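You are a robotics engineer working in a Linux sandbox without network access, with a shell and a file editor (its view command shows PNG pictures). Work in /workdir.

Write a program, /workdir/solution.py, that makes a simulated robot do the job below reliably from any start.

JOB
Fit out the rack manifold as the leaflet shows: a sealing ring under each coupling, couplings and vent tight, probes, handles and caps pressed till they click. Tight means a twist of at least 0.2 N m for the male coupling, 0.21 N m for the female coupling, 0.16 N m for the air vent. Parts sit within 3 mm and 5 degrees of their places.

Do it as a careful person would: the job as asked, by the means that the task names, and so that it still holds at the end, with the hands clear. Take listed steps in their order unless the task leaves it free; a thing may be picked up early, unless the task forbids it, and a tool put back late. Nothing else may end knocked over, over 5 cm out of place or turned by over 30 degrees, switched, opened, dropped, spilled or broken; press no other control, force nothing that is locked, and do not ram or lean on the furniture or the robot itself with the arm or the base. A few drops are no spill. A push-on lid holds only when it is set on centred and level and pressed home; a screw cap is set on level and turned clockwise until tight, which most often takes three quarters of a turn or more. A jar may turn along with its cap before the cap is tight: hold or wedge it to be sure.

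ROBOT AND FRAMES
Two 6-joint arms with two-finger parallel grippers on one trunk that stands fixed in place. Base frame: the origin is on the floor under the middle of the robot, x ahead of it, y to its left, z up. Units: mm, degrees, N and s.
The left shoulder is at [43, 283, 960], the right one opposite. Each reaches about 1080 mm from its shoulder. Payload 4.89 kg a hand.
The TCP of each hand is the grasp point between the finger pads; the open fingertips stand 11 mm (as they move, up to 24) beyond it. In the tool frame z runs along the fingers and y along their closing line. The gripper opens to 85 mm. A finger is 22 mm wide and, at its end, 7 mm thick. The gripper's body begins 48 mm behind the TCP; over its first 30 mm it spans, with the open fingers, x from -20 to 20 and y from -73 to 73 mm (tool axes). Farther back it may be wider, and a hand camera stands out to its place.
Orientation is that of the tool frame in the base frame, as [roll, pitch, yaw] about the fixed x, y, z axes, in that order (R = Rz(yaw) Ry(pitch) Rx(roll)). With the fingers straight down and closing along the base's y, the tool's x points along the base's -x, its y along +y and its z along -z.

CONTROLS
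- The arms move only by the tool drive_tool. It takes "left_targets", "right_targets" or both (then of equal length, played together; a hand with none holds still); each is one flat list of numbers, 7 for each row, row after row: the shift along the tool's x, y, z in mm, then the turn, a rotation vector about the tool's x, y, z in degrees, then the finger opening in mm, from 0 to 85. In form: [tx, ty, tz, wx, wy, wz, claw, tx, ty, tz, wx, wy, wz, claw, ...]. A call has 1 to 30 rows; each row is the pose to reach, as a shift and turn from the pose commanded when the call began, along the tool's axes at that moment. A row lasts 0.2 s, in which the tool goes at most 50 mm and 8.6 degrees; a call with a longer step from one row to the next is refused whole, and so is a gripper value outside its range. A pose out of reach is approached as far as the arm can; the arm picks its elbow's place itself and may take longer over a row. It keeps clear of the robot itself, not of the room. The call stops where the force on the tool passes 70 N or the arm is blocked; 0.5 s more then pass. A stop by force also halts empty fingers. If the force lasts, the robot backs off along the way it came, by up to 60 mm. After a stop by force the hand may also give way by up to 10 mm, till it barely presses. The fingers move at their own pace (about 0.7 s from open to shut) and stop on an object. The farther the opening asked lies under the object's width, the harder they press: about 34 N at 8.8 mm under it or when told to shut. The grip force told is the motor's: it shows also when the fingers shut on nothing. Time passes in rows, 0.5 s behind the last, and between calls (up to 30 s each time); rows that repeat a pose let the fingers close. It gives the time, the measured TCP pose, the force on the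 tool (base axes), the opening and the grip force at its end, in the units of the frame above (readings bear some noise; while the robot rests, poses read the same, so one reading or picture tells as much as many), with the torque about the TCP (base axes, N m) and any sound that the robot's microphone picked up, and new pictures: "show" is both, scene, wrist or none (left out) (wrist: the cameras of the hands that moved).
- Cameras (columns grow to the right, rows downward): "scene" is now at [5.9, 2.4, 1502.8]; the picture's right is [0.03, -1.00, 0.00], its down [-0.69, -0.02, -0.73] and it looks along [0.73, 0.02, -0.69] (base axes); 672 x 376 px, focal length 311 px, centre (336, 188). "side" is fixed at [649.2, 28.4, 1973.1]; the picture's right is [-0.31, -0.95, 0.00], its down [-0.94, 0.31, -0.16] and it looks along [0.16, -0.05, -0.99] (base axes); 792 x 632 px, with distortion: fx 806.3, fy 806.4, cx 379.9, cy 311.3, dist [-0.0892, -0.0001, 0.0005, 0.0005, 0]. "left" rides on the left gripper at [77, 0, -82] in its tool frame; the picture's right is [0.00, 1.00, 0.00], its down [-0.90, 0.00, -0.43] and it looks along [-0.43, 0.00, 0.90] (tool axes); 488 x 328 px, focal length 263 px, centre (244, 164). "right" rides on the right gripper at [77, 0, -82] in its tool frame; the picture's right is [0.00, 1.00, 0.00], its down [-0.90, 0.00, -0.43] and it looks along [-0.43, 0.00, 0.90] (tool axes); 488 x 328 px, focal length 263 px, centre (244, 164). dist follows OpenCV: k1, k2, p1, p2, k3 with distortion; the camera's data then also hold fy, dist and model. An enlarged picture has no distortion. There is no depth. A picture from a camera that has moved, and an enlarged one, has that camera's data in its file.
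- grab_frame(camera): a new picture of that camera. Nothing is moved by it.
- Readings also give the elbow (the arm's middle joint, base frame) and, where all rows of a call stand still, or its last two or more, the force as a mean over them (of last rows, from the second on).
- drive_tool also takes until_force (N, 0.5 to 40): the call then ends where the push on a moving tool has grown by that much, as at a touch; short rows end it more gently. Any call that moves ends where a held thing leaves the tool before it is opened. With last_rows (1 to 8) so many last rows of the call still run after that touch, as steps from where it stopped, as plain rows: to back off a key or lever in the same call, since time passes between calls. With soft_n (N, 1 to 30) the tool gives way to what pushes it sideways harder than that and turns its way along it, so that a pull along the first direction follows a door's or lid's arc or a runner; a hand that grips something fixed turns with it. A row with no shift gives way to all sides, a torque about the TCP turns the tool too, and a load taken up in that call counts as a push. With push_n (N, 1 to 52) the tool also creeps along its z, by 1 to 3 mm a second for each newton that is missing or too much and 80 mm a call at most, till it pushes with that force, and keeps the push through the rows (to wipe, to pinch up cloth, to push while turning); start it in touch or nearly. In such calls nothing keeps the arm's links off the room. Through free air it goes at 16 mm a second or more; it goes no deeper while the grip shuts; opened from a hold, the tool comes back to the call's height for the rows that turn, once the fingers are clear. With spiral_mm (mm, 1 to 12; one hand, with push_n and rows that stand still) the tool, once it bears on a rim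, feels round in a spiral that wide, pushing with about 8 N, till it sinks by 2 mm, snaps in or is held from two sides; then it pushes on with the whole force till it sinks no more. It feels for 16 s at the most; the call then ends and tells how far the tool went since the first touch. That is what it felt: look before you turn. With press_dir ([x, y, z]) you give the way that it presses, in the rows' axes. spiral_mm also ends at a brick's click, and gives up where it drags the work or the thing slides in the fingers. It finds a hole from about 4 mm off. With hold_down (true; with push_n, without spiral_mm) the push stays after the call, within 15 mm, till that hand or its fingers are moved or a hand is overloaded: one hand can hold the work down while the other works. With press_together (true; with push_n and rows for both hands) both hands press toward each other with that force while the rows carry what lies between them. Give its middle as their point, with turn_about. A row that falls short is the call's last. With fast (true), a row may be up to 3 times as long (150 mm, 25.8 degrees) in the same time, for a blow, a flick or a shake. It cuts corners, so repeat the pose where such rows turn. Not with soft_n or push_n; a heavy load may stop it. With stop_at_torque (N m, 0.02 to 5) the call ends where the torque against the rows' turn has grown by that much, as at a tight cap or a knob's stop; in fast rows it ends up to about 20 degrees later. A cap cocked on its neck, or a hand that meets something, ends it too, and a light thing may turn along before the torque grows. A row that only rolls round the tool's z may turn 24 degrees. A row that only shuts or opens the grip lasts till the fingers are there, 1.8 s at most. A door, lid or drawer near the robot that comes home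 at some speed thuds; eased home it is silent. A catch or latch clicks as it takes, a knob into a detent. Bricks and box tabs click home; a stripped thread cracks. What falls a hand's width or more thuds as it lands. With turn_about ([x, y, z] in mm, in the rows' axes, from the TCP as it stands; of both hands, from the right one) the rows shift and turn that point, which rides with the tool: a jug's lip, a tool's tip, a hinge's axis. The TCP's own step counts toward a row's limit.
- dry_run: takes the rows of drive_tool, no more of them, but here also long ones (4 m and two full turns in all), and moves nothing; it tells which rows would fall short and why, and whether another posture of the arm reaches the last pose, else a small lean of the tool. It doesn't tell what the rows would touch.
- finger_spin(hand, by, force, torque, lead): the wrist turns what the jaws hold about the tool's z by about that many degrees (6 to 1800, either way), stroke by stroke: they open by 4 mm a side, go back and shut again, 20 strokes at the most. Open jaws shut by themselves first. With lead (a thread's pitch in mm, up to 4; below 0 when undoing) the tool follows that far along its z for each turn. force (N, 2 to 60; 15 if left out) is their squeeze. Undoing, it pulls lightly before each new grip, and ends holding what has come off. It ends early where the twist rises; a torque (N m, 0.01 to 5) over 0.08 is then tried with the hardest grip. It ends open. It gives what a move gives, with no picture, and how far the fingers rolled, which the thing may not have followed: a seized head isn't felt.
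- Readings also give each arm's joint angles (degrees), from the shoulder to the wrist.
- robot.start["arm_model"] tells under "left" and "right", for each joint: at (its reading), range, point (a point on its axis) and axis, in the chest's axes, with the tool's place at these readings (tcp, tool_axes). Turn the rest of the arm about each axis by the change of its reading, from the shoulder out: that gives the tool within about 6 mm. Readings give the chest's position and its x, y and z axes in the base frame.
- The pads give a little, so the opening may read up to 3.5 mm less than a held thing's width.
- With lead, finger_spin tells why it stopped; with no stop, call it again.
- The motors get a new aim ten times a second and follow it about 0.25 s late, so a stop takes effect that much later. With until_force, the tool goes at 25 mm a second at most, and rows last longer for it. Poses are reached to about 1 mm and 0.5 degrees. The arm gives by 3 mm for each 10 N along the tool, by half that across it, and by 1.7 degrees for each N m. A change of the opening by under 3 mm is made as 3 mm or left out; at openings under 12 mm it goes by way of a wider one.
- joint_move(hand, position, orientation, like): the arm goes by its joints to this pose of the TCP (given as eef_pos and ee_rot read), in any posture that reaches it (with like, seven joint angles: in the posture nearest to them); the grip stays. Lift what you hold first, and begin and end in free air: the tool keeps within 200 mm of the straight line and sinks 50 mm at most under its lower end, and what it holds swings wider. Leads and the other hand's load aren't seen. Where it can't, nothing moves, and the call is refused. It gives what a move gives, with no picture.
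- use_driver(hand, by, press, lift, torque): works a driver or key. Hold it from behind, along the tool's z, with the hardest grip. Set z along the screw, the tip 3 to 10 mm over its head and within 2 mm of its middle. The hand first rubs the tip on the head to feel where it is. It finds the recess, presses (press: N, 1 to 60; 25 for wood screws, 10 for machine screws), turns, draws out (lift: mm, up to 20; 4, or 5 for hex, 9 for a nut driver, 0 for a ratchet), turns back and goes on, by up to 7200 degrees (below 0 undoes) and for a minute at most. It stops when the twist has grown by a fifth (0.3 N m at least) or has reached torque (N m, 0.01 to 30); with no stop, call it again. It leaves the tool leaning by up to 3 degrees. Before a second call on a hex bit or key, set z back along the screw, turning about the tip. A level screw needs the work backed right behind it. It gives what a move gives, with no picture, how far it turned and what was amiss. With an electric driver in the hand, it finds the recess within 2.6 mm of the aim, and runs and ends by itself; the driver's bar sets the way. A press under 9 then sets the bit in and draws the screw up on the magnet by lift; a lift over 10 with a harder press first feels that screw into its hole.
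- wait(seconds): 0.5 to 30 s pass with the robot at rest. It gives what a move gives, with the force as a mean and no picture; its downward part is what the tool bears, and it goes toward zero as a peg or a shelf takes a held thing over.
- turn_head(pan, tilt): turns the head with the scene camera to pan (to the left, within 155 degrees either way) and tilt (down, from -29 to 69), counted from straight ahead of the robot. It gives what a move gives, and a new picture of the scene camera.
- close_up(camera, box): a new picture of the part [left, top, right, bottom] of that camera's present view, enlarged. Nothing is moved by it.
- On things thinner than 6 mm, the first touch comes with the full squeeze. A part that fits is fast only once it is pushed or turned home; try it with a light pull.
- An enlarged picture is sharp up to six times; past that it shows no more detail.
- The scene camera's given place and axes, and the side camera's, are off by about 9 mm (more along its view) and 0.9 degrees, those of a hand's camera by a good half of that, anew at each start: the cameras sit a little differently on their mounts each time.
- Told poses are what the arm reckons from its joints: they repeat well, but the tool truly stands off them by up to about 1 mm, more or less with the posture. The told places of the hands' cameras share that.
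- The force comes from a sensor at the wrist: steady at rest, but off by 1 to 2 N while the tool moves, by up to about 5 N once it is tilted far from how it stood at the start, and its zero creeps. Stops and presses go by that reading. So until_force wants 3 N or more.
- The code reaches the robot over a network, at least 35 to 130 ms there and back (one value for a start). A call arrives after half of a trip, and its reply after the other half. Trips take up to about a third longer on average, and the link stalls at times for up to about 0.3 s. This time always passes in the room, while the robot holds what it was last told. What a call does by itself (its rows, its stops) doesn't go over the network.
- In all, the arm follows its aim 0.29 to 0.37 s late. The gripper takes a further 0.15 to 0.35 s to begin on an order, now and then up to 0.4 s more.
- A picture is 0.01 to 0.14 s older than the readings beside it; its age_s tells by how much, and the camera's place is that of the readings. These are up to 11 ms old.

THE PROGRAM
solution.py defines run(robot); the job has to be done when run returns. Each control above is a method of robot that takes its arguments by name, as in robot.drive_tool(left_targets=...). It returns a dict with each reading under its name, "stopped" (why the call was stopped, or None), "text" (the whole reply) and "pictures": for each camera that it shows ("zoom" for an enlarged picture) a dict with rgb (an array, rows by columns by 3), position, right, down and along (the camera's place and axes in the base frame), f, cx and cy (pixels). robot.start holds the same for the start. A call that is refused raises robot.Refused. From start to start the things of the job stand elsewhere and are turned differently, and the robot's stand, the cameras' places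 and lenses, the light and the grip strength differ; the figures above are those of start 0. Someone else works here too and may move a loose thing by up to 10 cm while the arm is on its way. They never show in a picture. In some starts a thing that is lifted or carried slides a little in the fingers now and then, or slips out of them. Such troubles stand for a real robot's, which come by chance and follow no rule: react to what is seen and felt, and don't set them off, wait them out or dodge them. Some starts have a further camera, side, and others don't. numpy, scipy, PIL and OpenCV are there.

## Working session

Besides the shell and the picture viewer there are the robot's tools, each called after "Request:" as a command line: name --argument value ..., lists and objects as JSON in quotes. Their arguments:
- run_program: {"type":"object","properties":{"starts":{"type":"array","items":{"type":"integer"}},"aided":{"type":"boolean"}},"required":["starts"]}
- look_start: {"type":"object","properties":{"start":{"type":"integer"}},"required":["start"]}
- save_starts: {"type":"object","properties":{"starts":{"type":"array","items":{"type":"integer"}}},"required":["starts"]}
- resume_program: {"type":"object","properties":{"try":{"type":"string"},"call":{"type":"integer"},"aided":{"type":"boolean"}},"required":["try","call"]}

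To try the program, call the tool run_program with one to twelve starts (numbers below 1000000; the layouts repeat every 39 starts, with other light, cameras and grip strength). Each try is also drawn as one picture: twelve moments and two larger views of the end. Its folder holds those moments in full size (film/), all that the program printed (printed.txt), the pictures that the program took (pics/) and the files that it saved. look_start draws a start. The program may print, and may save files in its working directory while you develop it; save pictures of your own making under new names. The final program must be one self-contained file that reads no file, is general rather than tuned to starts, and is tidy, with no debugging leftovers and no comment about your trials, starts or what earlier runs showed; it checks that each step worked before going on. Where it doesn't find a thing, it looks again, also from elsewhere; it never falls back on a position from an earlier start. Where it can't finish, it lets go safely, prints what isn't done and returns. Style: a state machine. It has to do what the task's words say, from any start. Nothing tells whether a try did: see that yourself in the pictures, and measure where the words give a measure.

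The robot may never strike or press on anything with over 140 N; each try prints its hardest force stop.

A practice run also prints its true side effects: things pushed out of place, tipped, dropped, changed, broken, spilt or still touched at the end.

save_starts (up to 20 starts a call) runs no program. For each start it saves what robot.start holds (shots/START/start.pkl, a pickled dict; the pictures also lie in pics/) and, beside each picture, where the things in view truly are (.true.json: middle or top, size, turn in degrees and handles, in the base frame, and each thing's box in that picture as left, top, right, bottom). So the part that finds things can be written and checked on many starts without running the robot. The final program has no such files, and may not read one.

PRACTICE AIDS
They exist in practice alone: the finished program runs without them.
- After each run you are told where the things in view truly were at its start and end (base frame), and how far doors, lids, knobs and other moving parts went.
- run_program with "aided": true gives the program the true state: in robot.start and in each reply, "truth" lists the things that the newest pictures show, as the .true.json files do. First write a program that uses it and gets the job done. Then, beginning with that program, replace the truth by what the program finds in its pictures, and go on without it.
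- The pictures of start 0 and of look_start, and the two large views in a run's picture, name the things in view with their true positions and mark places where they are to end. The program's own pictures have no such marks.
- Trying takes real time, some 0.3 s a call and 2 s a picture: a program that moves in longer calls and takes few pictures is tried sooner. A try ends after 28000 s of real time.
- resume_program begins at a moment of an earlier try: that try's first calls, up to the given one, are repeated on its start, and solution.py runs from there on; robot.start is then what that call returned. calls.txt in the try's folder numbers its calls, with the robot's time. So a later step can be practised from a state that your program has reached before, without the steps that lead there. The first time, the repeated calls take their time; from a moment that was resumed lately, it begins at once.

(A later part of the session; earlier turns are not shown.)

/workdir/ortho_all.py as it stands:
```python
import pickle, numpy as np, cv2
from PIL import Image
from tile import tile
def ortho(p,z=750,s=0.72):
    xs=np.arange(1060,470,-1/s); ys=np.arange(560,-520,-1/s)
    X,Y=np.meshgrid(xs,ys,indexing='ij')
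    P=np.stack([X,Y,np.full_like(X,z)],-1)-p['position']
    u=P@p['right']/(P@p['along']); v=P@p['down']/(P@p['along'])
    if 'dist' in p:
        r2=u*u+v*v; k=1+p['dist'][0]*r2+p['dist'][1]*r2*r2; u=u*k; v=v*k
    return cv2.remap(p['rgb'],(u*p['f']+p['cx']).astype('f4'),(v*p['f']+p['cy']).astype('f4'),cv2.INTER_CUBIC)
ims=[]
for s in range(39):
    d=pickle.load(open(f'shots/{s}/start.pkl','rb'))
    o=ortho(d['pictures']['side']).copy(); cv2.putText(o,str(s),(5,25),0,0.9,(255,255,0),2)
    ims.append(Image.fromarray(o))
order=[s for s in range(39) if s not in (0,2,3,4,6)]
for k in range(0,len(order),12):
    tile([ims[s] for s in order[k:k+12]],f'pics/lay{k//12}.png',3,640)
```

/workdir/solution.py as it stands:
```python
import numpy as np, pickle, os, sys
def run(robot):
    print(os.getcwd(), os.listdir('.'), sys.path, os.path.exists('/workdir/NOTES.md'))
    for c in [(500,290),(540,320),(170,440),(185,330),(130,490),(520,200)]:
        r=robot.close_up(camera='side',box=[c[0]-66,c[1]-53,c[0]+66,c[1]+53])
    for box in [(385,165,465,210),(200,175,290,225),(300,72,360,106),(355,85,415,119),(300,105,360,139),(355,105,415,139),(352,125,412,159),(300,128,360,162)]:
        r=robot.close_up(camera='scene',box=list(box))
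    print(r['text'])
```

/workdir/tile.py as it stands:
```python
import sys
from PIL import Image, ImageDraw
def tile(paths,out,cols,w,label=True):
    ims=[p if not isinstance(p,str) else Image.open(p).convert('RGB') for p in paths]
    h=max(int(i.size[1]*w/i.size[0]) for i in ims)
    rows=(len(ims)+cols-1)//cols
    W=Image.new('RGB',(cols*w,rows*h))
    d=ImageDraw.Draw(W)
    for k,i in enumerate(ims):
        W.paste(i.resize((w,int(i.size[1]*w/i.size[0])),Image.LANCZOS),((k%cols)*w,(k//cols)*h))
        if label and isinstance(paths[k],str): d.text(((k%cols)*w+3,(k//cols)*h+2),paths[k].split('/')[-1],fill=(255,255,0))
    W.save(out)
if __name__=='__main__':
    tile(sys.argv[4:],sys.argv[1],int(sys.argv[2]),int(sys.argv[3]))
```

View /workdir/pics/lay0.png

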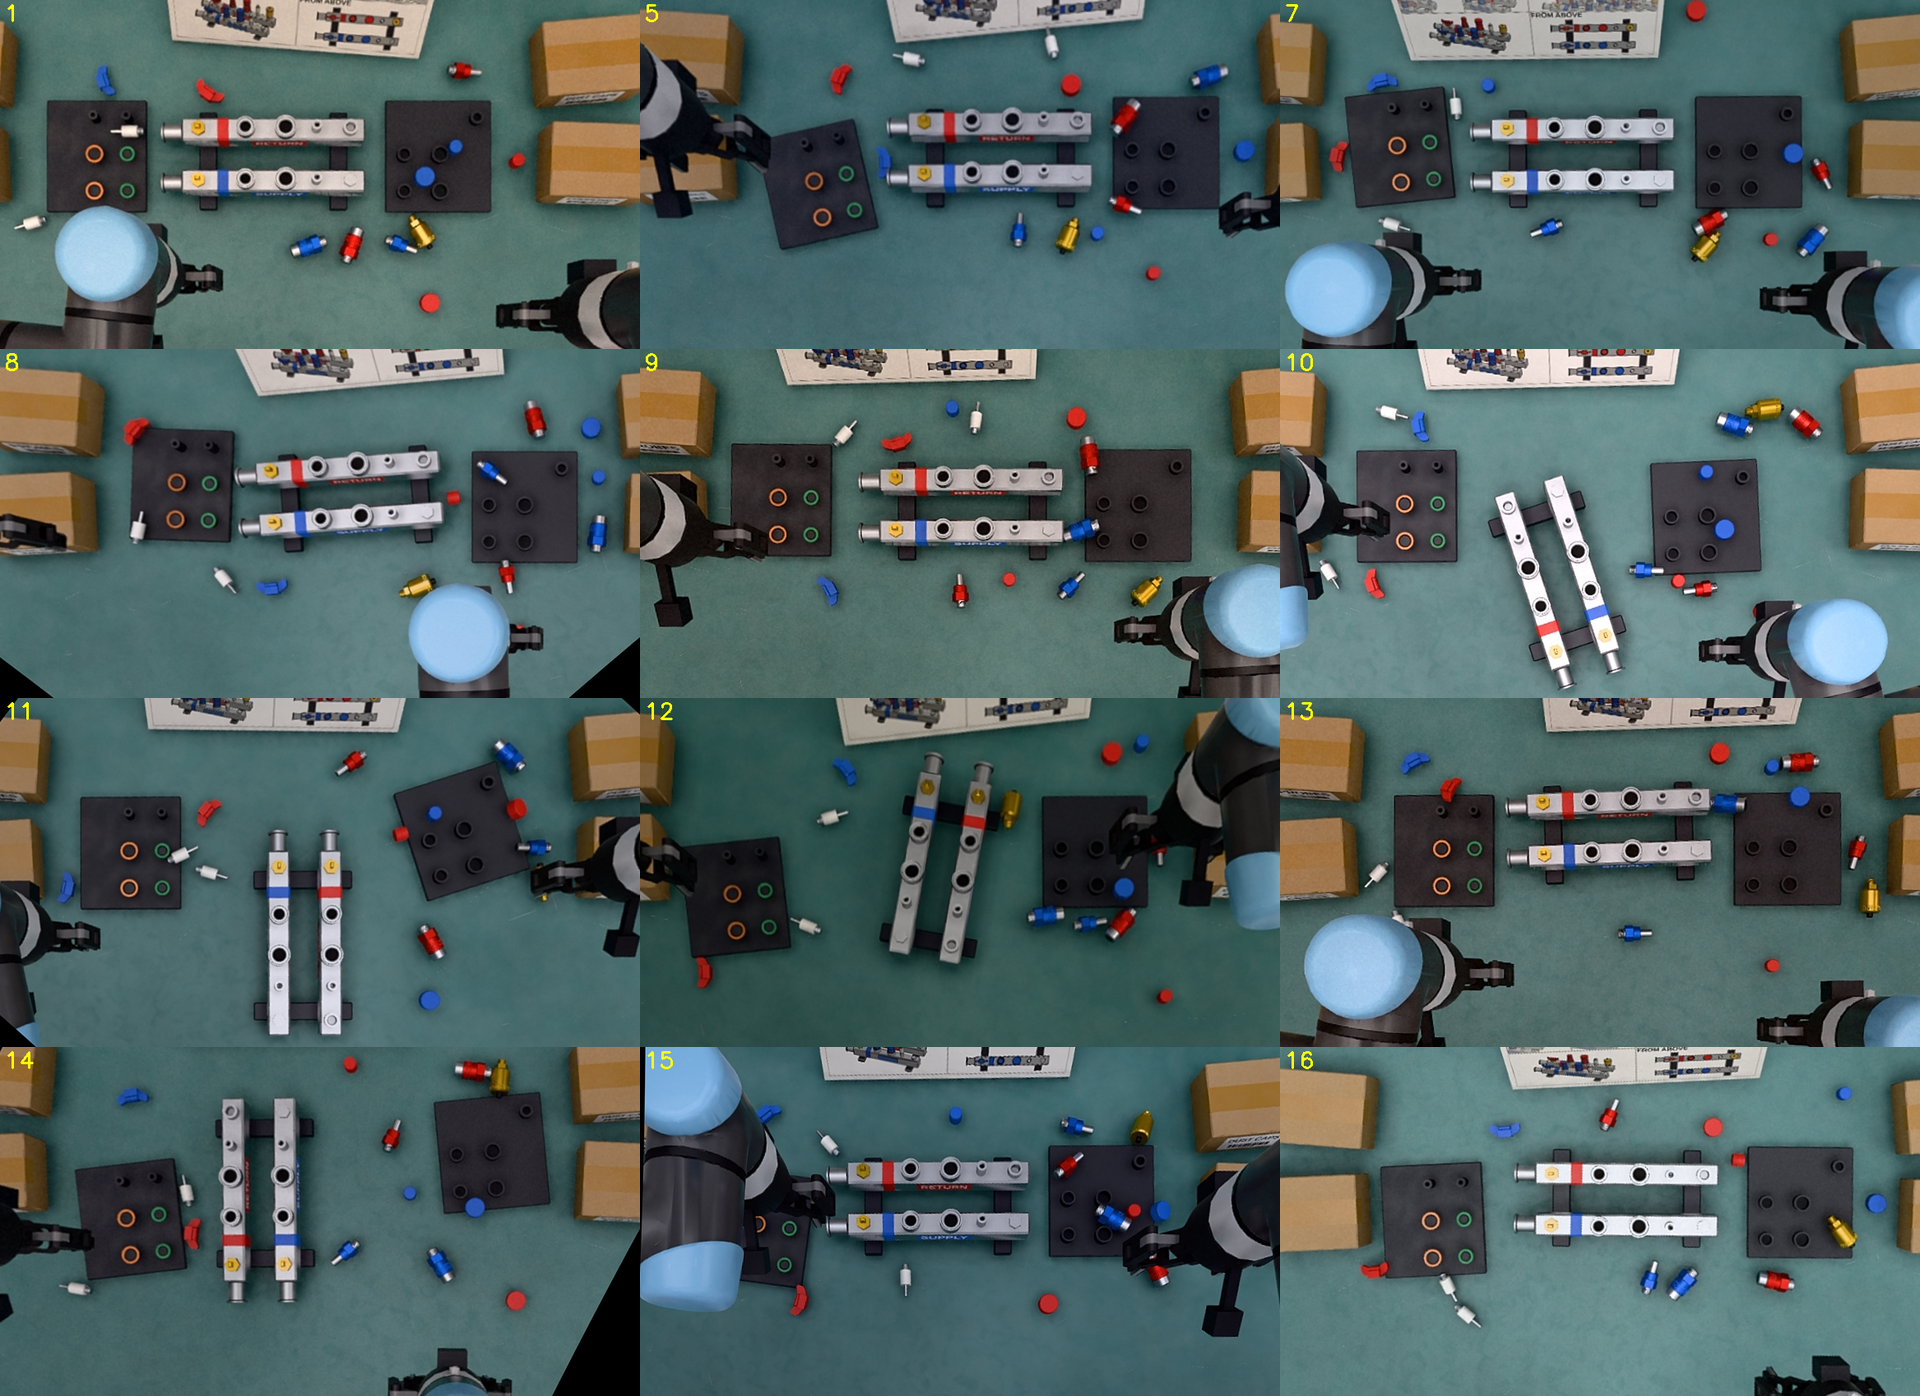

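View /workdir/pics/lay1.png

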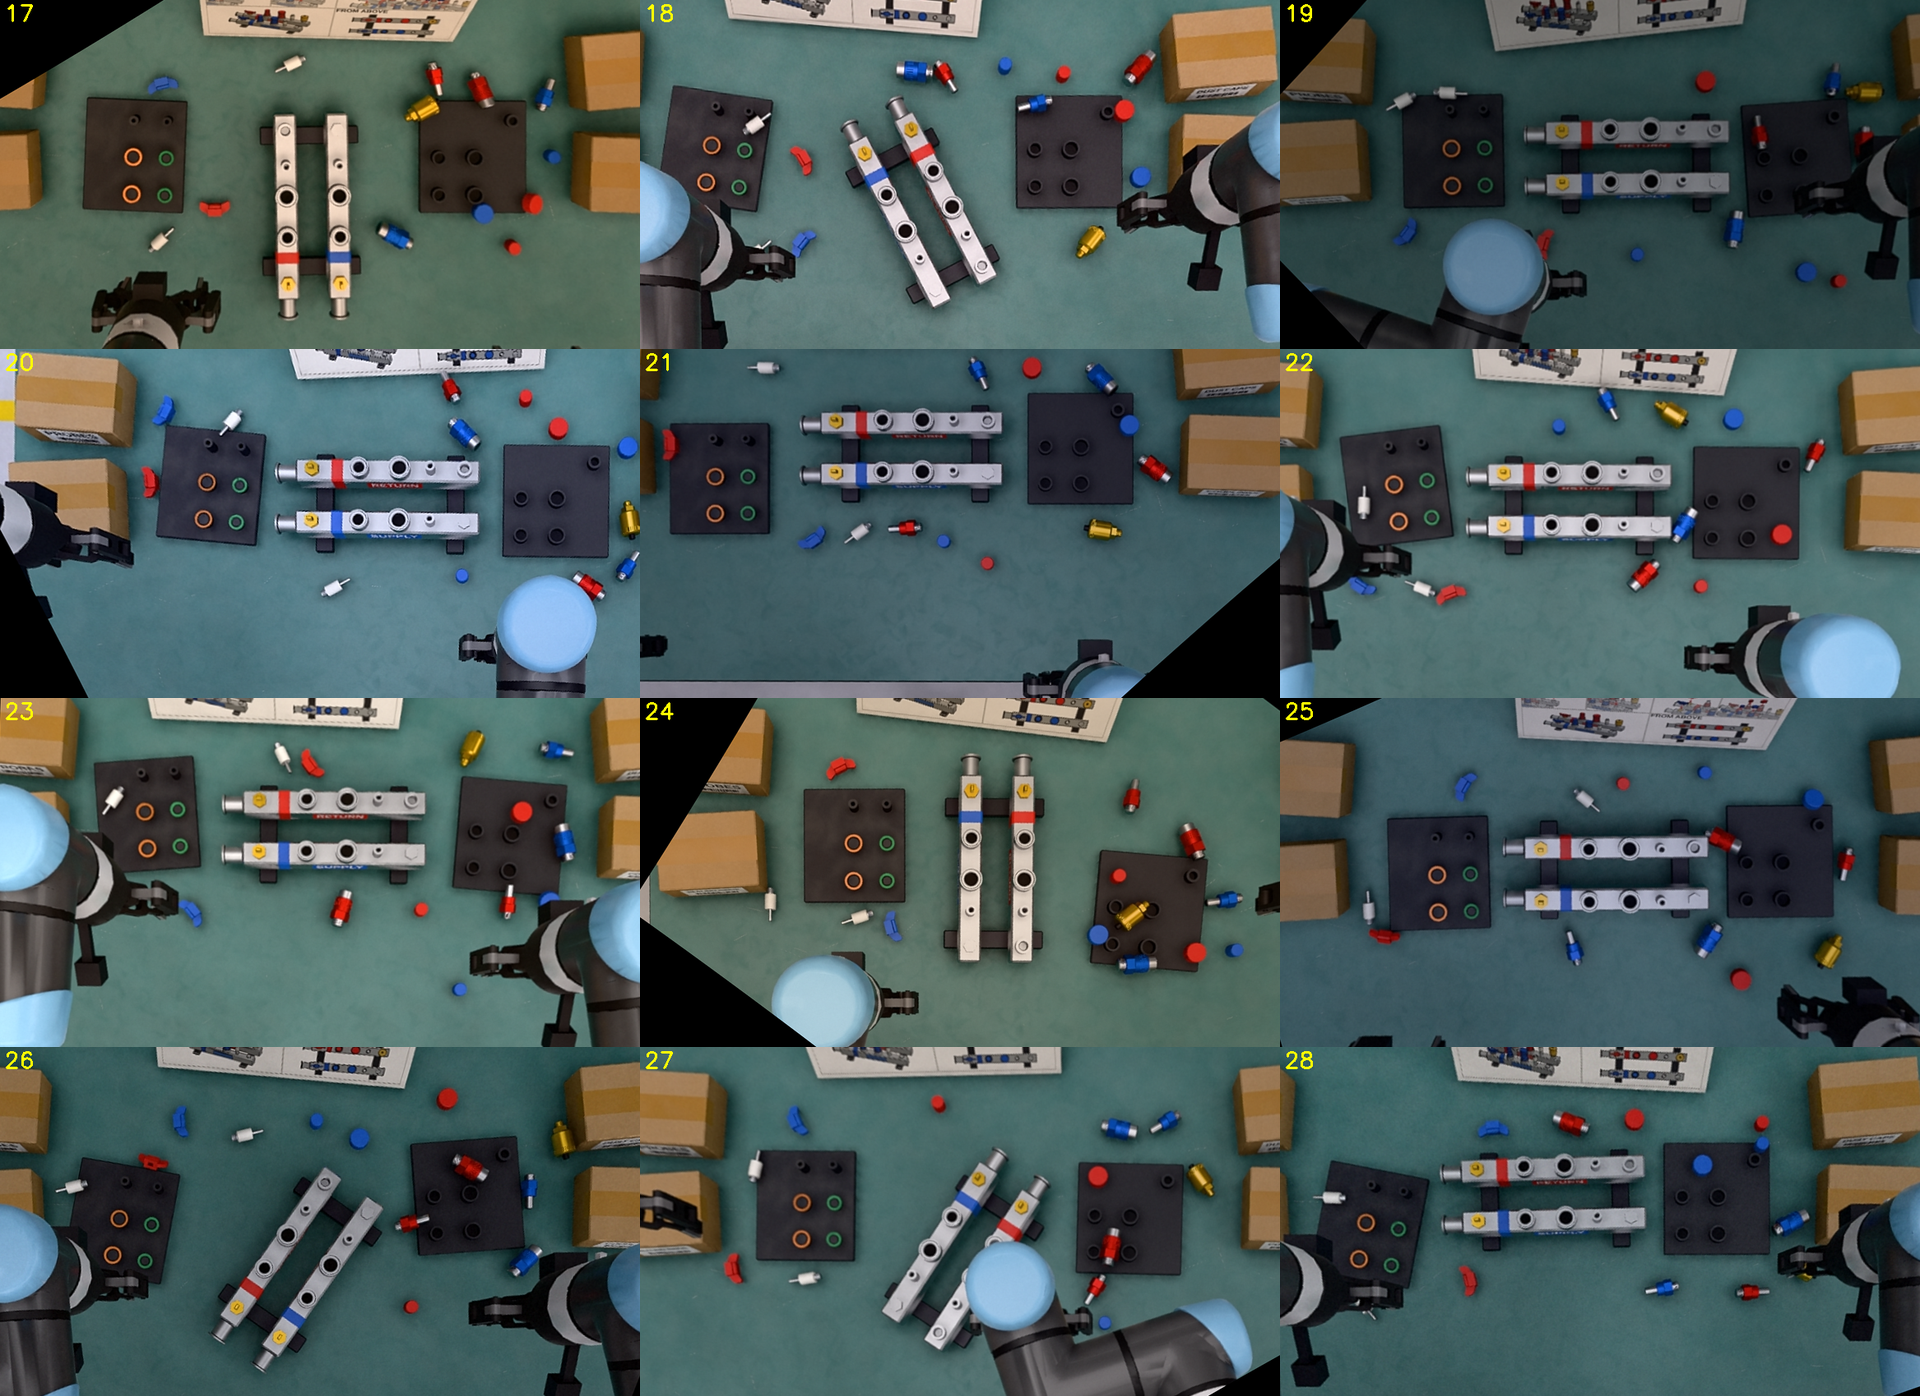

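View /workdir/pics/lay2.png

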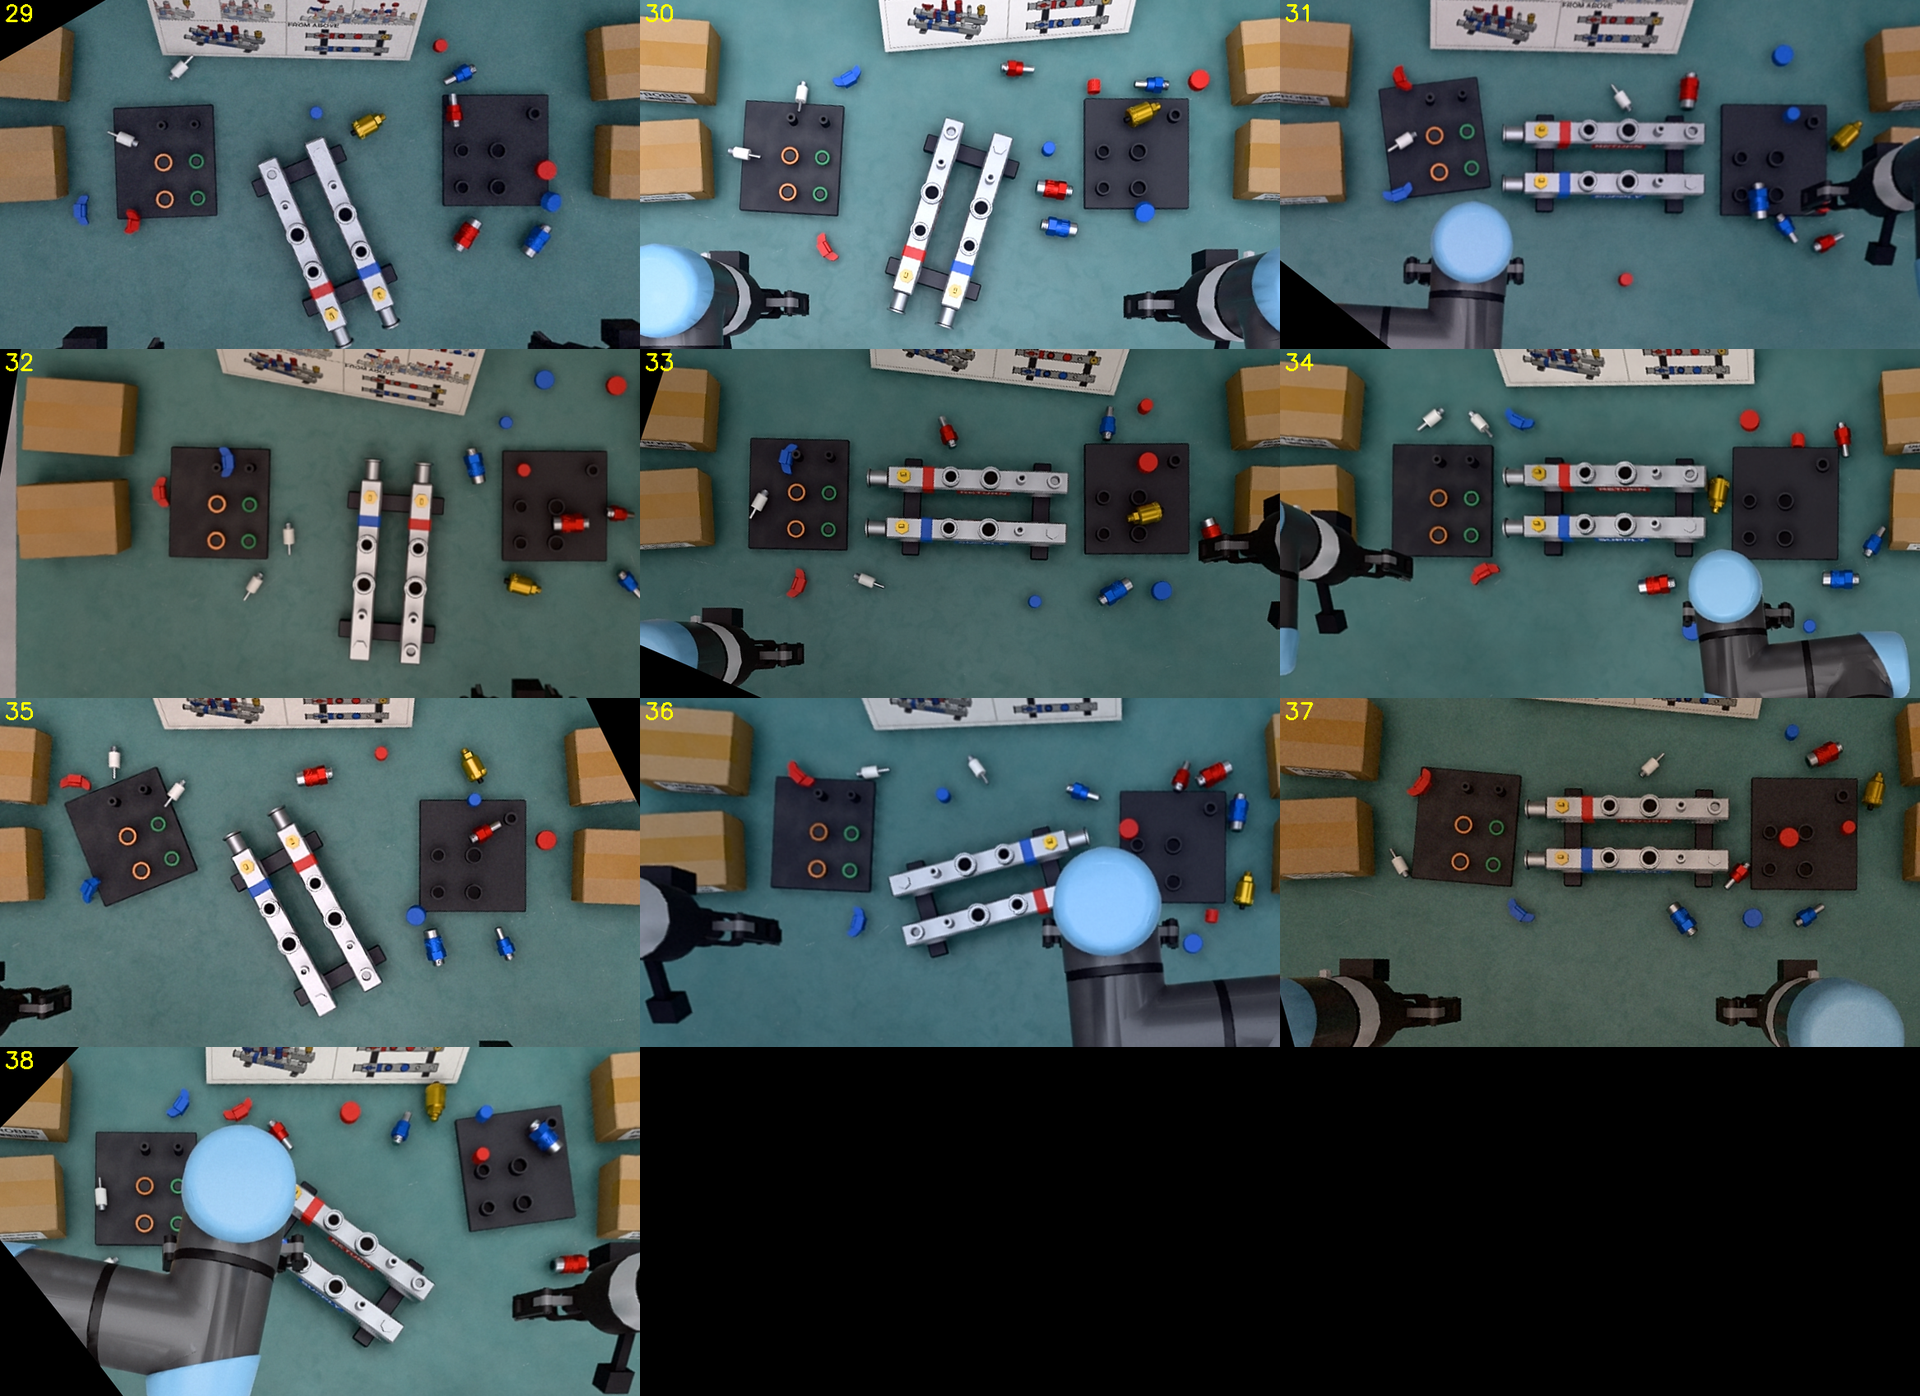

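```bash
mkdir -p /workdir/src /workdir/exp; cd /workdir
cat > src/a_geometry.py <<'EOF'
import math
from dataclasses import dataclass, field

import cv2
import numpy as np
from scipy import ndimage
from scipy.optimize import least_squares
from scipy.spatial.transform import Rotation

# ---------------------------------------------------------------------------
# Geometry. Poses are 4 x 4 matrices, lengths are in mm, angles in degrees.
# ---------------------------------------------------------------------------

EX, EY, EZ = np.eye(3)


def unit(v):
    v = np.asarray(v, float)
    return v / np.maximum(np.linalg.norm(v, axis=-1, keepdims=True), 1e-12)


def norm(v):
    return np.linalg.norm(v, axis=-1)


def turn(axis, degrees):
    return Rotation.from_rotvec(unit(axis) * math.radians(degrees)).as_matrix()


def pose(position=(0, 0, 0), rotation=None):
    T = np.eye(4)
    T[:3, 3] = position
    if rotation is not None:
        T[:3, :3] = rotation
    return T


def flat_pose(x, y, z, yaw):
    return pose((x, y, z), turn(EZ, yaw))


def inverse(T):
    return pose(-T[:3, :3].T @ T[:3, 3], T[:3, :3].T)


def apply(T, points):
    return np.asarray(points, float) @ T[:3, :3].T + T[:3, 3]


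def shifted(T, shift):
    """The pose moved along the base axes."""
    return pose(T[:3, 3] + shift, T[:3, :3])


def twist(vector):
    """A pose from a shift and a rotation vector in degrees."""
    return pose(vector[:3], Rotation.from_rotvec(np.radians(vector[3:6])).as_matrix())


def untwist(T):
    return np.r_[T[:3, 3], np.degrees(Rotation.from_matrix(T[:3, :3]).as_rotvec())]


def frame(z, y):
    """The rotation with this z axis whose y axis lies nearest to y."""
    z = unit(z)
    x = unit(np.cross(y, z))
    return np.stack([x, np.cross(z, x), z], -1)


def heading(degrees):
    return np.array([math.cos(math.radians(degrees)), math.sin(math.radians(degrees)), 0.0])


def bearing(v):
    return math.degrees(math.atan2(v[1], v[0]))


def angle_between(a, b):
    return math.degrees(math.acos(np.clip(unit(a) @ unit(b), -1, 1)))


def wrap(degrees, period=360.0):
    return (degrees + period / 2) % period - period / 2


def blend(A, B, share):
    step = untwist(inverse(A) @ B)
    return A @ twist(step * share)

EOF
cat > src/b_kinematics.py <<'EOF'

# ---------------------------------------------------------------------------
# Arm kinematics
# ---------------------------------------------------------------------------

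class Kinematics:
    """Closed-form model of one arm in its elbow-up posture; the left arm mirrors the right."""

    def __init__(self, model, chest):
        point, axis = np.array(model["point"]), np.array(model["axis"])
        self.mirror = np.array([1.0, -np.sign(point[0, 1]), 1.0])
        self.base = (point[0] + chest) * self.mirror
        self.limits = np.array(model["range"])[[0, 1, 3, 4, 5, 6]]
        across = unit(axis[1])
        in_plane = lambda v: norm(v - (v @ across) * across)
        self.upper = in_plane(point[3] - point[1])
        self.fore = in_plane(point[4] - point[3])
        self.side = abs((point[5] - point[0]) @ across)
        self.wrist_side = abs((point[5] - point[4]) @ across)
        tcp = np.array(model["tcp"])
        self.wrist = abs((tcp - point[5]) @ unit(axis[5]))
        self.hand = abs((tcp - point[5]) @ unit(axis[6]))

    def solve(self, poses):
        """Joint angles, spare reach in mm, and the wrist and elbow points for an array of poses."""
        T = np.asarray(poses)
        x, z = T[..., :3, 0] * self.mirror, T[..., :3, 2] * self.mirror
        centre = T[..., :3, 3] * self.mirror - self.hand * z - self.base
        span = np.maximum(norm(centre[..., :2]), self.side + 1)
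        q1 = np.arctan2(centre[..., 1], centre[..., 0]) - np.arcsin(self.side / span)
        out = np.stack([np.cos(q1), np.sin(q1), 0 * q1], -1)
        across = np.cross(EZ, out)
        q5 = np.arccos(np.clip((z * across).sum(-1), -1, 1))
        link = unit(np.cross(z, across))
        pitch = np.arctan2(-link[..., 2], (link * out).sum(-1))
        knuckle = centre - self.wrist * link
        r, h = (knuckle * out).sum(-1), knuckle[..., 2]
        reach = np.hypot(r, h)
        bend = (reach ** 2 - self.upper ** 2 - self.fore ** 2) / (2 * self.upper * self.fore)
        q3 = np.arccos(np.clip(bend, -1, 1))
        q2 = np.arctan2(r, h) - np.arctan2(self.fore * np.sin(q3), self.upper + self.fore * np.cos(q3))
        q6 = np.arctan2((np.cross(-link, x) * z).sum(-1), -(link * x).sum(-1))
        joints = np.degrees(np.stack([q1, q2, q3, q2 + q3 - pitch, q5, q6], -1))
        elbow = self.upper * (np.sin(q2)[..., None] * out + np.cos(q2)[..., None] * EZ)
        points = np.stack([centre, knuckle, knuckle - self.wrist_side * across, elbow], -2)
        return joints, self.upper + self.fore - reach, (points + self.base) * self.mirror

    def reaches(self, poses, spare=8.0):
        joints, slack, _ = self.solve(poses)
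        within = ((joints > self.limits[:, 0] + 4) & (joints < self.limits[:, 1] - 4)).all(-1)
        return within & (slack > spare) & (slack < 560) & (abs(joints[..., 4] - 90) < 68)

    def forward(self, joints):
        q1, q2, q3, q4, q5, q6 = joints
        out = heading(q1)
        across = np.cross(EZ, out)
        ray = lambda a: math.sin(math.radians(a)) * out + math.cos(math.radians(a)) * EZ
        link = ray(q2 + q3 - q4 + 90)
        z = turn(link, 90 - q5) @ -ray(q2 + q3 - q4)
        x = turn(z, q6) @ -link
        position = (self.base + self.upper * ray(q2) + self.fore * ray(q2 + q3) + self.side * across
                    + self.wrist * link + self.hand * z)
        x, z = x * self.mirror, z * self.mirror
        return pose(position * self.mirror, np.stack([x, np.cross(z, x), z], -1))

EOF
cat > build.py <<'EOF'
"""usage: build.py [exp/x.py]  -> solution.py ; also writes lib.py (sources only) for offline use"""
import glob, sys
src=''.join(open(f).read() for f in sorted(glob.glob('/workdir/src/*.py')))
open('/workdir/lib.py','w').write(src)
if len(sys.argv)>1:
    src+='\n\n'+open('/workdir/exp/devtools.py').read()+'\n\n'+open(sys.argv[1]).read()
open('/workdir/solution.py','w').write(src.rstrip()+'\n')
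EOF
touch exp/devtools.py; python3 build.py; cat > t_kin.py <<'EOF'
from lib import *
import pickle
np.set_printoptions(precision=2,suppress=True,linewidth=150)
for s in (0,1,2,3,7):
    d=pickle.load(open(f'shots/{s}/start.pkl','rb'))
    for h in ('left','right'):
        k=Kinematics(d['arm_model'][h],np.array(d['chest position']))
        T=pose(d[h+'_eef_pos'],Rotation.from_euler('xyz',d[h+'_ee_rot'],degrees=True).as_matrix())
        q,sl,p=k.solve(T)
        print(h,q-np.array(d[h+'_joint angles'])[[0,1,3,4,5,6]],sl.round(1),np.array([k.upper,k.fore,k.side,k.wrist,k.hand]),abs(k.forward(q)-T).max().round(6))
T=T@twist([0,0,0,20,-30,50]); print(abs(k.forward(k.solve(T)[0])-T).max())
EOF
python3 t_kin.py
```

```text
left [ 0.04 -0.02  0.07  0.05  0.01  0.04] 290.0 [425.04 392.01 134.02 100.03 242.02] 0.0
right [-0.03  0.04  0.01  0.05  0.   -0.03] 431.8 [425.05 392.04 133.98  99.99 242.02] 0.0
left [-0.02 -0.04  0.1   0.07  0.01 -0.02] 296.7 [425.05 391.99 133.99  99.93 242.11] 0.0
right [-0.01  0.02 -0.07 -0.05  0.   -0.01] 293.0 [425.01 391.95 134.06  99.92 242.04] 0.0
left [-0.03  0.07 -0.1  -0.03  0.   -0.03] 289.1 [425.   392.03 134.04 100.   242.13] 0.0
right [-0.01 -0.05 -0.04  0.02  0.   -0.01] 231.6 [424.97 391.98 134.    99.97 242.02] 0.0
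left [-0.04 -0.03  0.02 -0.    0.    0.06] 192.7 [424.97 392.06 134.04 100.06 242.07] 0.0
right [-0.02 -0.   -0.06 -0.06  0.   -0.02] 312.4 [424.97 391.94 134.01 100.02 242.11] 0.0
left [ 0.02 -0.03 -0.06 -0.09  0.    0.02] 268.4 [425.03 392.03 133.98 100.07 242.02] 0.0
right [-0.06  0.03 -0.09 -0.16  0.    0.04] 273.0 [424.98 392.05 134.04 100.04 242.07] 0.0
1.1368683772161603e-13
```

```bash
cd /workdir; cat > src/c_camera.py <<'EOF'

# ---------------------------------------------------------------------------
# Pictures
# ---------------------------------------------------------------------------

class View:
    """One picture with its camera; mount is the camera's correction found by calibration."""

    def __init__(self, picture, mount=None):
        self.rgb = np.asarray(picture["rgb"])
        self.told = pose(picture["position"], frame(picture["along"], picture["down"]))
        self.mount = np.eye(4) if mount is None else mount
        self.f = float(picture["f"])
        self.centre = np.array([picture["cx"], picture["cy"]], float) - 0.5
        self.size = np.array(self.rgb.shape[1::-1])

    @property
    def pose(self):
        return self.told @ self.mount

    @property
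    def eye(self):
        return self.pose[:3, 3]

    def project(self, points):
        p = apply(inverse(self.pose), points)
        return p[..., :2] / np.maximum(p[..., 2:], 1.0) * self.f + self.centre

    def rays(self, pixels):
        p = (np.asarray(pixels, float) - self.centre) / self.f
        return unit(np.concatenate([p, np.ones_like(p[..., :1])], -1) @ self.pose[:3, :3].T)

    def on_level(self, pixels, z):
        rays = self.rays(pixels)
        return self.eye + rays * (z - self.eye[2]) / np.minimum(rays[..., 2:], -1e-3)

    def scale(self, point):
        """Pixels per mm at this point."""
        return self.f / max(apply(inverse(self.pose), point)[2], 1.0)

    def shows(self, points, border=0):
        p = self.project(points)
        return ((p >= border) & (p <= self.size - 1 - border)).all(-1)


def sample(image, pixels):
    """Bilinear lookup at an array of (column, row) places."""
    p = np.asarray(pixels, np.float32)
    grid = p.reshape(-1, p.shape[-2], 2)
    out = cv2.remap(image, grid, None, cv2.INTER_LINEAR, borderMode=cv2.BORDER_REPLICATE)
    return out.reshape(p.shape[:-1] + image.shape[2:])

EOF
cat > exp/devtools.py <<'EOF'
import pickle as _pickle, time as _time
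np.set_printoptions(precision=2, suppress=True, linewidth=170)
class Rec:
    """Records every call (without the pixels) in log.pkl."""
    def __init__(self, robot):
        self._r = robot; self.start = robot.start; self.Refused = robot.Refused; self._n = 0
        self._f = open('log.pkl', 'wb'); self._dump('start', {}, robot.start); self._t = _time.time()
    def _dump(self, name, kw, r):
        r = dict(r)
        if 'pictures' in r: r['pictures'] = {c: {k: v for k, v in p.items() if k != 'rgb'} for c, p in r['pictures'].items()}
        _pickle.dump((self._n, name, kw, r), self._f); self._f.flush()
    def __getattr__(self, name):
        fn = getattr(self._r, name)
        def call(**kw):
            r = fn(**kw); self._n += 1; self._dump(name, kw, r); return r
        return call
EOF
cat > exp/e1.py <<'EOF'
def run(robot):
    robot=Rec(robot); st=dict(robot.start)
    kin={h:Kinematics(st['arm_model'][h],np.array(st['chest position'])) for h in ('left','right')}
    def cur(h): return pose(st[h+'_eef_pos'],Rotation.from_euler('xyz',st[h+'_ee_rot'],degrees=True).as_matrix())
    aim={h:cur(h) for h in kin}
    def go(h,T,op=85):
        A=aim[h]; qa=kin[h].solve(A)[0]; qb=kin[h].solve(T)[0]
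        assert kin[h].reaches(T),(qb,kin[h].solve(T)[1])
        n=int(max(abs(qb-qa).max()/6,norm(T[:3,3]-A[:3,3])/30))+1
        P=[kin[h].forward(qa+(qb-qa)*k/n) for k in range(1,n+1)]
        while P:
            rows=[np.r_[untwist(inverse(aim[h])@p),op] for p in P[:18]]
            r=robot.drive_tool(**{h+'_targets':[float(v) for v in np.ravel(rows)]}); st.update(r)
            aim[h]=P[:18][-1]; P=P[18:]
        print(robot._n,h,'err',untwist(inverse(aim[h])@cur(h)),r['stopped'],st[h+'_opening'],'t %.1f'%(_time.time()-robot._t))
        return r
    CAM=pose((77,0,-82),frame([-0.43,0,0.90],[-0.90,0,-0.43]))
    def look(h,target,dist,yaw,tilt):
        R=frame(-EZ,heading(yaw+90))@turn(EY,tilt)
        C=R@CAM[:3,:3]; ray=C@unit([0,-0.2,1])
        eye=np.array(target)-ray*dist
        go(h,pose(eye-R@CAM[:3,3],R))
    def zoom(h,target,width):
        p=robot.grab_frame(camera=h)['pictures'][h] if target is None else None
        if p: return
        C=cur(h)@CAM; q=apply(inverse(C),target); c=q[:2]/q[2]*263.3+[244,164]; w=width/2*263.3/q[2]
        robot.close_up(camera=h,box=[float(c[0]-w),float(c[1]-w*328/488),float(c[0]+w),float(c[1]+w*328/488)])
    go('left',pose((400,600,1000),frame(-EZ,EY)))
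    for yaw,tilt in ((0,0),(0,25),(60,0),(-60,10),(120,0),(-120,10)):
        look('right',(790,-20,800),230,yaw,tilt)
        zoom('right',None,0)
        for y in (60,-50): zoom('right',(790,y,800),200)
        print(robot._n,'t %.1f'%(_time.time()-robot._t))
    go('right',pose((560,-250,900),frame(-EZ,EY)))
    for op in (85,60,40,20,0):
        r=go('right',aim['right'],op); r=robot.wait(seconds=1); st.update(r)
        zoom('right',None,0); print(op,st['right_opening'])
    print(r['text'])
    # gripper seen from the side camera, held level
    for R in (frame(heading(60),heading(150)),frame(heading(60),EZ)):
        for op in (85,30,0):
            go('right',pose((660,0,1050),R),op); st.update(robot.wait(seconds=1))
            robot.close_up(camera='side',box=[300,280,700,600])
EOF
python3 build.py exp/e1.py
```

```text
(no output)
```

Request:
run_program --starts '[0]'

```text
start 0: the program crashed; ended at 12 s after 6 calls; force stops 0; side effects: none; picture: runs/005_start0/film.png
truly, at the start (base frame, mm): rack manifold middle [790.0, 17.0, 777.0], turned -90.0 degrees; small sealing ring middle [701.0, 271.0, 761.0], turned -84.0 degrees; large sealing ring middle [695.0, 326.0, 761.0], turned -84.0 degrees; small sealing ring middle [763.0, 278.0, 761.0], turned -84.0 degrees; large sealing ring middle [756.0, 333.0, 761.0], turned -84.0 degrees; male coupling middle [915.0, -64.0, 752.0], turned 124.0 degrees; small dust cap middle [615.0, -246.0, 750.0], turned 22.0 degrees; female coupling middle [842.0, -290.0, 764.0], turned -27.0 degrees; large dust cap middle [976.0, -380.0, 747.0], turned 54.0 degrees; temperature probe middle [937.0, 214.0, 749.0], turned -119.0 degrees; valve handle middle [940.0, 299.0, 747.0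], turned -136.0 degrees; male coupling middle [727.0, -285.0, 762.0], turned 163.0 degrees; small dust cap middle [940.0, -131.0, 750.0], turned 136.0 degrees; female coupling middle [831.0, -204.0, 764.0], turned -111.0 degrees; large dust cap middle [925.0, -236.0, 747.0], turned -154.0 degrees; temperature probe middle [821.0, 268.0, 759.0], turned 171.0 degrees
truly, at the end (base frame, mm): rack manifold middle [790.0, 17.0, 777.0], turned -90.0 degrees; small sealing ring middle [701.0, 271.0, 761.0], turned -84.0 degrees; large sealing ring middle [695.0, 326.0, 761.0], turned -84.0 degrees; small sealing ring middle [763.0, 278.0, 761.0], turned -84.0 degrees; large sealing ring middle [756.0, 333.0, 761.0], turned -84.0 degrees; male coupling middle [915.0, -64.0, 752.0], turned 124.0 degrees; small dust cap middle [615.0, -246.0, 750.0], turned 22.0 degrees; female coupling middle [842.0, -290.0, 764.0], turned -27.0 degrees; large dust cap middle [976.0, -380.0, 747.0], turned 54.0 degrees; temperature probe middle [937.0, 214.0, 749.0], turned -119.0 degrees; valve handle middle [940.0, 299.0, 747.0], turned -136.0 degrees; male coupling middle [727.0, -285.0, 762.0], turned 163.0 degrees; small dust cap middle [940.0, -131.0, 750.0], turned 136.0 degrees; female coupling middle [831.0, -204.0, 764.0], turned -111.0 degrees; large dust cap middle [925.0, -236.0, 747.0], turned -154.0 degrees; temperature probe middle [821.0, 268.0, 759.0], turned 171.0 degrees
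1 left err [-0.3  0.   0.5  0.1 -0.2  0. ] None 85.1 t 1.8
3 right err [-0.73  0.   -0.05  0.    0.    0.  ] None 85.1 t 6.0
6 t 7.4
Traceback (most recent call last):
  File "solution.py", line 257, in run
    look('right',(790,-20,800),230,yaw,tilt)
    ~~~~^^^^^^^^^^^^^^^^^^^^^^^^^^^^^^^^^^^^
  File "solution.py", line 249, in look
    go(h,pose(eye-R@CAM[:3,3],R))
    ~~^^^^^^^^^^^^^^^^^^^^^^^^^^^
  File "solution.py", line 235, in go
    assert kin[h].reaches(T),(qb,kin[h].solve(T)[1])
           ~~~~~~~~~~~~~~^^^
AssertionError: (array([15.99, 76.22,  0.  , 52.07, 83.32, 14.56]), np.float64(-103.5958854899626))
```

```bash
cd /workdir; d=$(ls -d runs/* | tail -1); cat $d/printed.txt; ls $d/pics | grep png | tr '\n' ' '
```

```text
1 left err [-0.3  0.   0.5  0.1 -0.2  0. ] None 85.1 t 1.8
3 right err [-0.73  0.   -0.05  0.    0.    0.  ] None 85.1 t 6.0
6 t 7.4
Traceback (most recent call last):
  File "solution.py", line 257, in run
    look('right',(790,-20,800),230,yaw,tilt)
    ~~~~^^^^^^^^^^^^^^^^^^^^^^^^^^^^^^^^^^^^
  File "solution.py", line 249, in look
    go(h,pose(eye-R@CAM[:3,3],R))
    ~~^^^^^^^^^^^^^^^^^^^^^^^^^^^
  File "solution.py", line 235, in go
    assert kin[h].reaches(T),(qb,kin[h].solve(T)[1])
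           ~~~~~~~~~~~~~~^^^
AssertionError: (array([15.99, 76.22,  0.  , 52.07, 83.32, 14.56]), np.float64(-103.5958854899626))
000_left.png 000_right.png 000_scene.png 000_side.png 005_right.png 006_zoom.png 007_zoom.png 
```

```bash
cd /workdir; python3 - <<'EOF'
s=open('exp/e1.py').read()
s=s.replace("((0,0),(0,25),(60,0),(-60,10),(120,0),(-120,10))","((0,0),(0,-20),(70,0),(120,10),(-150,25),(-60,0),(-100,15))")
s=s.replace("        go(h,pose(eye-R@CAM[:3,3],R))\n","        T=pose(eye-R@CAM[:3,3],R)\n        if not kin[h].reaches(T): print('skip',yaw,tilt,kin[h].solve(T)[:2]); return False\n        go(h,T); return True\n")
s=s.replace("        look('right',(790,-20,800),230,yaw,tilt)\n","        if not look('right',(780,-20,800),230,yaw,tilt): continue\n")
open('exp/e1.py','w').write(s)
EOF
python3 build.py exp/e1.py; python3 - <<'EOF'
import sys; sys.path.insert(0,'/workdir')
from lib import *
import pickle
d=pickle.load(open('/workdir/shots/0/start.pkl','rb'))
k=Kinematics(d['arm_model']['right'],np.array(d['chest position']))
for R in (frame(heading(60),heading(150)),frame(heading(60),EZ),frame(heading(60),-EZ)):
    T=pose((660,0,1050),R); print(k.reaches(T),k.solve(T)[:2])
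EOF
```

```text
True (array([  8.8980819 ,  42.2650544 , 103.61095731, 235.87601172,
        38.8980819 ,   0.        ]), np.float64(311.1894591811518))
True (array([  8.8980819 ,  42.2650544 , 103.61095731, 235.87601172,
        38.8980819 ,  90.        ]), np.float64(311.1894591811518))
True (array([  8.8980819 ,  42.2650544 , 103.61095731, 235.87601172,
        38.8980819 , -90.        ]), np.float64(311.1894591811518))
```

Request:
run_program --starts '[0]'

```text
start 0: the program crashed; ended at 18 s after 14 calls; force stops 0; side effects: none; picture: runs/006_start0/film.png
truly, at the start (base frame, mm): rack manifold middle [790.0, 17.0, 777.0], turned -90.0 degrees; small sealing ring middle [701.0, 271.0, 761.0], turned -84.0 degrees; large sealing ring middle [695.0, 326.0, 761.0], turned -84.0 degrees; small sealing ring middle [763.0, 278.0, 761.0], turned -84.0 degrees; large sealing ring middle [756.0, 333.0, 761.0], turned -84.0 degrees; male coupling middle [915.0, -64.0, 752.0], turned 124.0 degrees; small dust cap middle [615.0, -246.0, 750.0], turned 22.0 degrees; female coupling middle [842.0, -290.0, 764.0], turned -27.0 degrees; large dust cap middle [976.0, -380.0, 747.0], turned 54.0 degrees; temperature probe middle [937.0, 214.0, 749.0], turned -119.0 degrees; valve handle middle [940.0, 299.0, 747.0], turned -136.0 degrees; male coupling middle [727.0, -285.0, 762.0], turned 163.0 degrees; small dust cap middle [940.0, -131.0, 750.0], turned 136.0 degrees; female coupling middle [831.0, -204.0, 764.0], turned -111.0 degrees; large dust cap middle [925.0, -236.0, 747.0], turned -154.0 degrees; temperature probe middle [821.0, 268.0, 759.0], turned 171.0 degrees
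truly, at the end (base frame, mm): rack manifold middle [790.0, 17.0, 777.0], turned -90.0 degrees; small sealing ring middle [701.0, 271.0, 761.0], turned -84.0 degrees; large sealing ring middle [695.0, 326.0, 761.0], turned -84.0 degrees; small sealing ring middle [763.0, 278.0, 761.0], turned -84.0 degrees; large sealing ring middle [756.0, 333.0, 761.0], turned -84.0 degrees; male coupling middle [915.0, -64.0, 752.0], turned 124.0 degrees; small dust cap middle [615.0, -246.0, 750.0], turned 22.0 degrees; female coupling middle [842.0, -290.0, 764.0], turned -27.0 degrees; large dust cap middle [976.0, -380.0, 747.0], turned 54.0 degrees; temperature probe middle [937.0, 214.0, 749.0], turned -119.0 degrees; valve handle middle [940.0, 299.0, 747.0], turned -136.0 degrees; male coupling middle [727.0, -285.0, 762.0], turned 163.0 degrees; small dust cap middle [940.0, -131.0, 750.0], turned 136.0 degrees; female coupling middle [831.0, -204.0, 764.0], turned -111.0 degrees; large dust cap middle [925.0, -236.0, 747.0], turned -154.0 degrees; temperature probe middle [821.0, 268.0, 759.0], turned 171.0 degrees
1 left err [-0.2  0.  -0.   0.1 -0.2  0. ] None 85.1 t 1.7
3 right err [ 0.07 -0.8  -0.15  0.1   0.    0.  ] None 85.1 t 5.6
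6 t 6.8
7 right err [ 0.1  -0.1   0.76 -0.1   0.2   0.28] None 85.1 t 8.4
10 t 10.0
11 right err [-0.48 -0.25  0.25  0.    0.1  -0.2 ] None 85.1 t 11.6
Traceback (most recent call last):
  File "solution.py", line 261, in run
    for y in (60,-50): zoom('right',(790,y,800),200)
                       ~~~~^^^^^^^^^^^^^^^^^^^^^^^^^
  File "solution.py", line 256, in zoom
    robot.close_up(camera=h,box=[float(c[0]-w),float(c[1]-w*328/488),float(c[0]+w),float(c[1]+w*328/488)])
    ~~~~~~~~~~~~~~^^^^^^^^^^^^^^^^^^^^^^^^^^^^^^^^^^^^^^^^^^^^^^^^^^^^^^^^^^^^^^^^^^^^^^^^^^^^^^^^^^^^^^^^
  File "solution.py", line 224, in call
    r = fn(**kw); self._n += 1; self._dump(name, kw, r); return r
Refused: -1.492378902125722 is not a number from 0 to 328
```

```bash
cd /workdir; d=$(ls -d runs/* | tail -1); cat $d/printed.txt; ls $d/pics | grep png | tr '\n' ' '
```

```text
1 left err [-0.2  0.  -0.   0.1 -0.2  0. ] None 85.1 t 1.7
3 right err [ 0.07 -0.8  -0.15  0.1   0.    0.  ] None 85.1 t 5.6
6 t 6.8
7 right err [ 0.1  -0.1   0.76 -0.1   0.2   0.28] None 85.1 t 8.4
10 t 10.0
11 right err [-0.48 -0.25  0.25  0.    0.1  -0.2 ] None 85.1 t 11.6
Traceback (most recent call last):
  File "solution.py", line 261, in run
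    for y in (60,-50): zoom('right',(790,y,800),200)
                       ~~~~^^^^^^^^^^^^^^^^^^^^^^^^^
  File "solution.py", line 256, in zoom
    robot.close_up(camera=h,box=[float(c[0]-w),float(c[1]-w*328/488),float(c[0]+w),float(c[1]+w*328/488)])
    ~~~~~~~~~~~~~~^^^^^^^^^^^^^^^^^^^^^^^^^^^^^^^^^^^^^^^^^^^^^^^^^^^^^^^^^^^^^^^^^^^^^^^^^^^^^^^^^^^^^^^^
  File "solution.py", line 224, in call
    r = fn(**kw); self._n += 1; self._dump(name, kw, r); return r
Refused: -1.492378902125722 is not a number from 0 to 328
000_left.png 000_right.png 000_scene.png 000_side.png 005_right.png 006_zoom.png 007_zoom.png 010_right.png 011_zoom.png 012_zoom.png 014_right.png 015_zoom.png 
```

```bash
cd /workdir; python3 - <<'EOF'
s=open('exp/e1.py').read()
s=s.replace("        robot.close_up(camera=h,box=[float(c[0]-w)","        w=min(w,243); c=np.clip(c,[w,w*328/488],[488-w,328-w*328/488])\n        robot.close_up(camera=h,box=[float(c[0]-w)")
s=s.replace("    for op in (85,60,40,20,0):","""    for k in range(2):
        st.update(robot.wait(seconds=1)); print('wait',untwist(inverse(aim['right'])@cur('right')))
    for k in range(3): go('right',aim['right'])
    for k in range(6): go('right',aim['right']@twist([0.3,0,0,0,0,0]))
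    for k in range(4): go('right',aim['right']@twist([0,2,0,0,0,0]))
    for k in range(4): go('right',aim['right']@twist([0,0,10,0,0,0]))
    go('right',pose((560,-250,900),frame(-EZ,EY)))
    for op in (85,60,40,20,0):""")
open('exp/e1.py','w').write(s)
EOF
python3 build.py exp/e1.py
```

```text
(no output)
```

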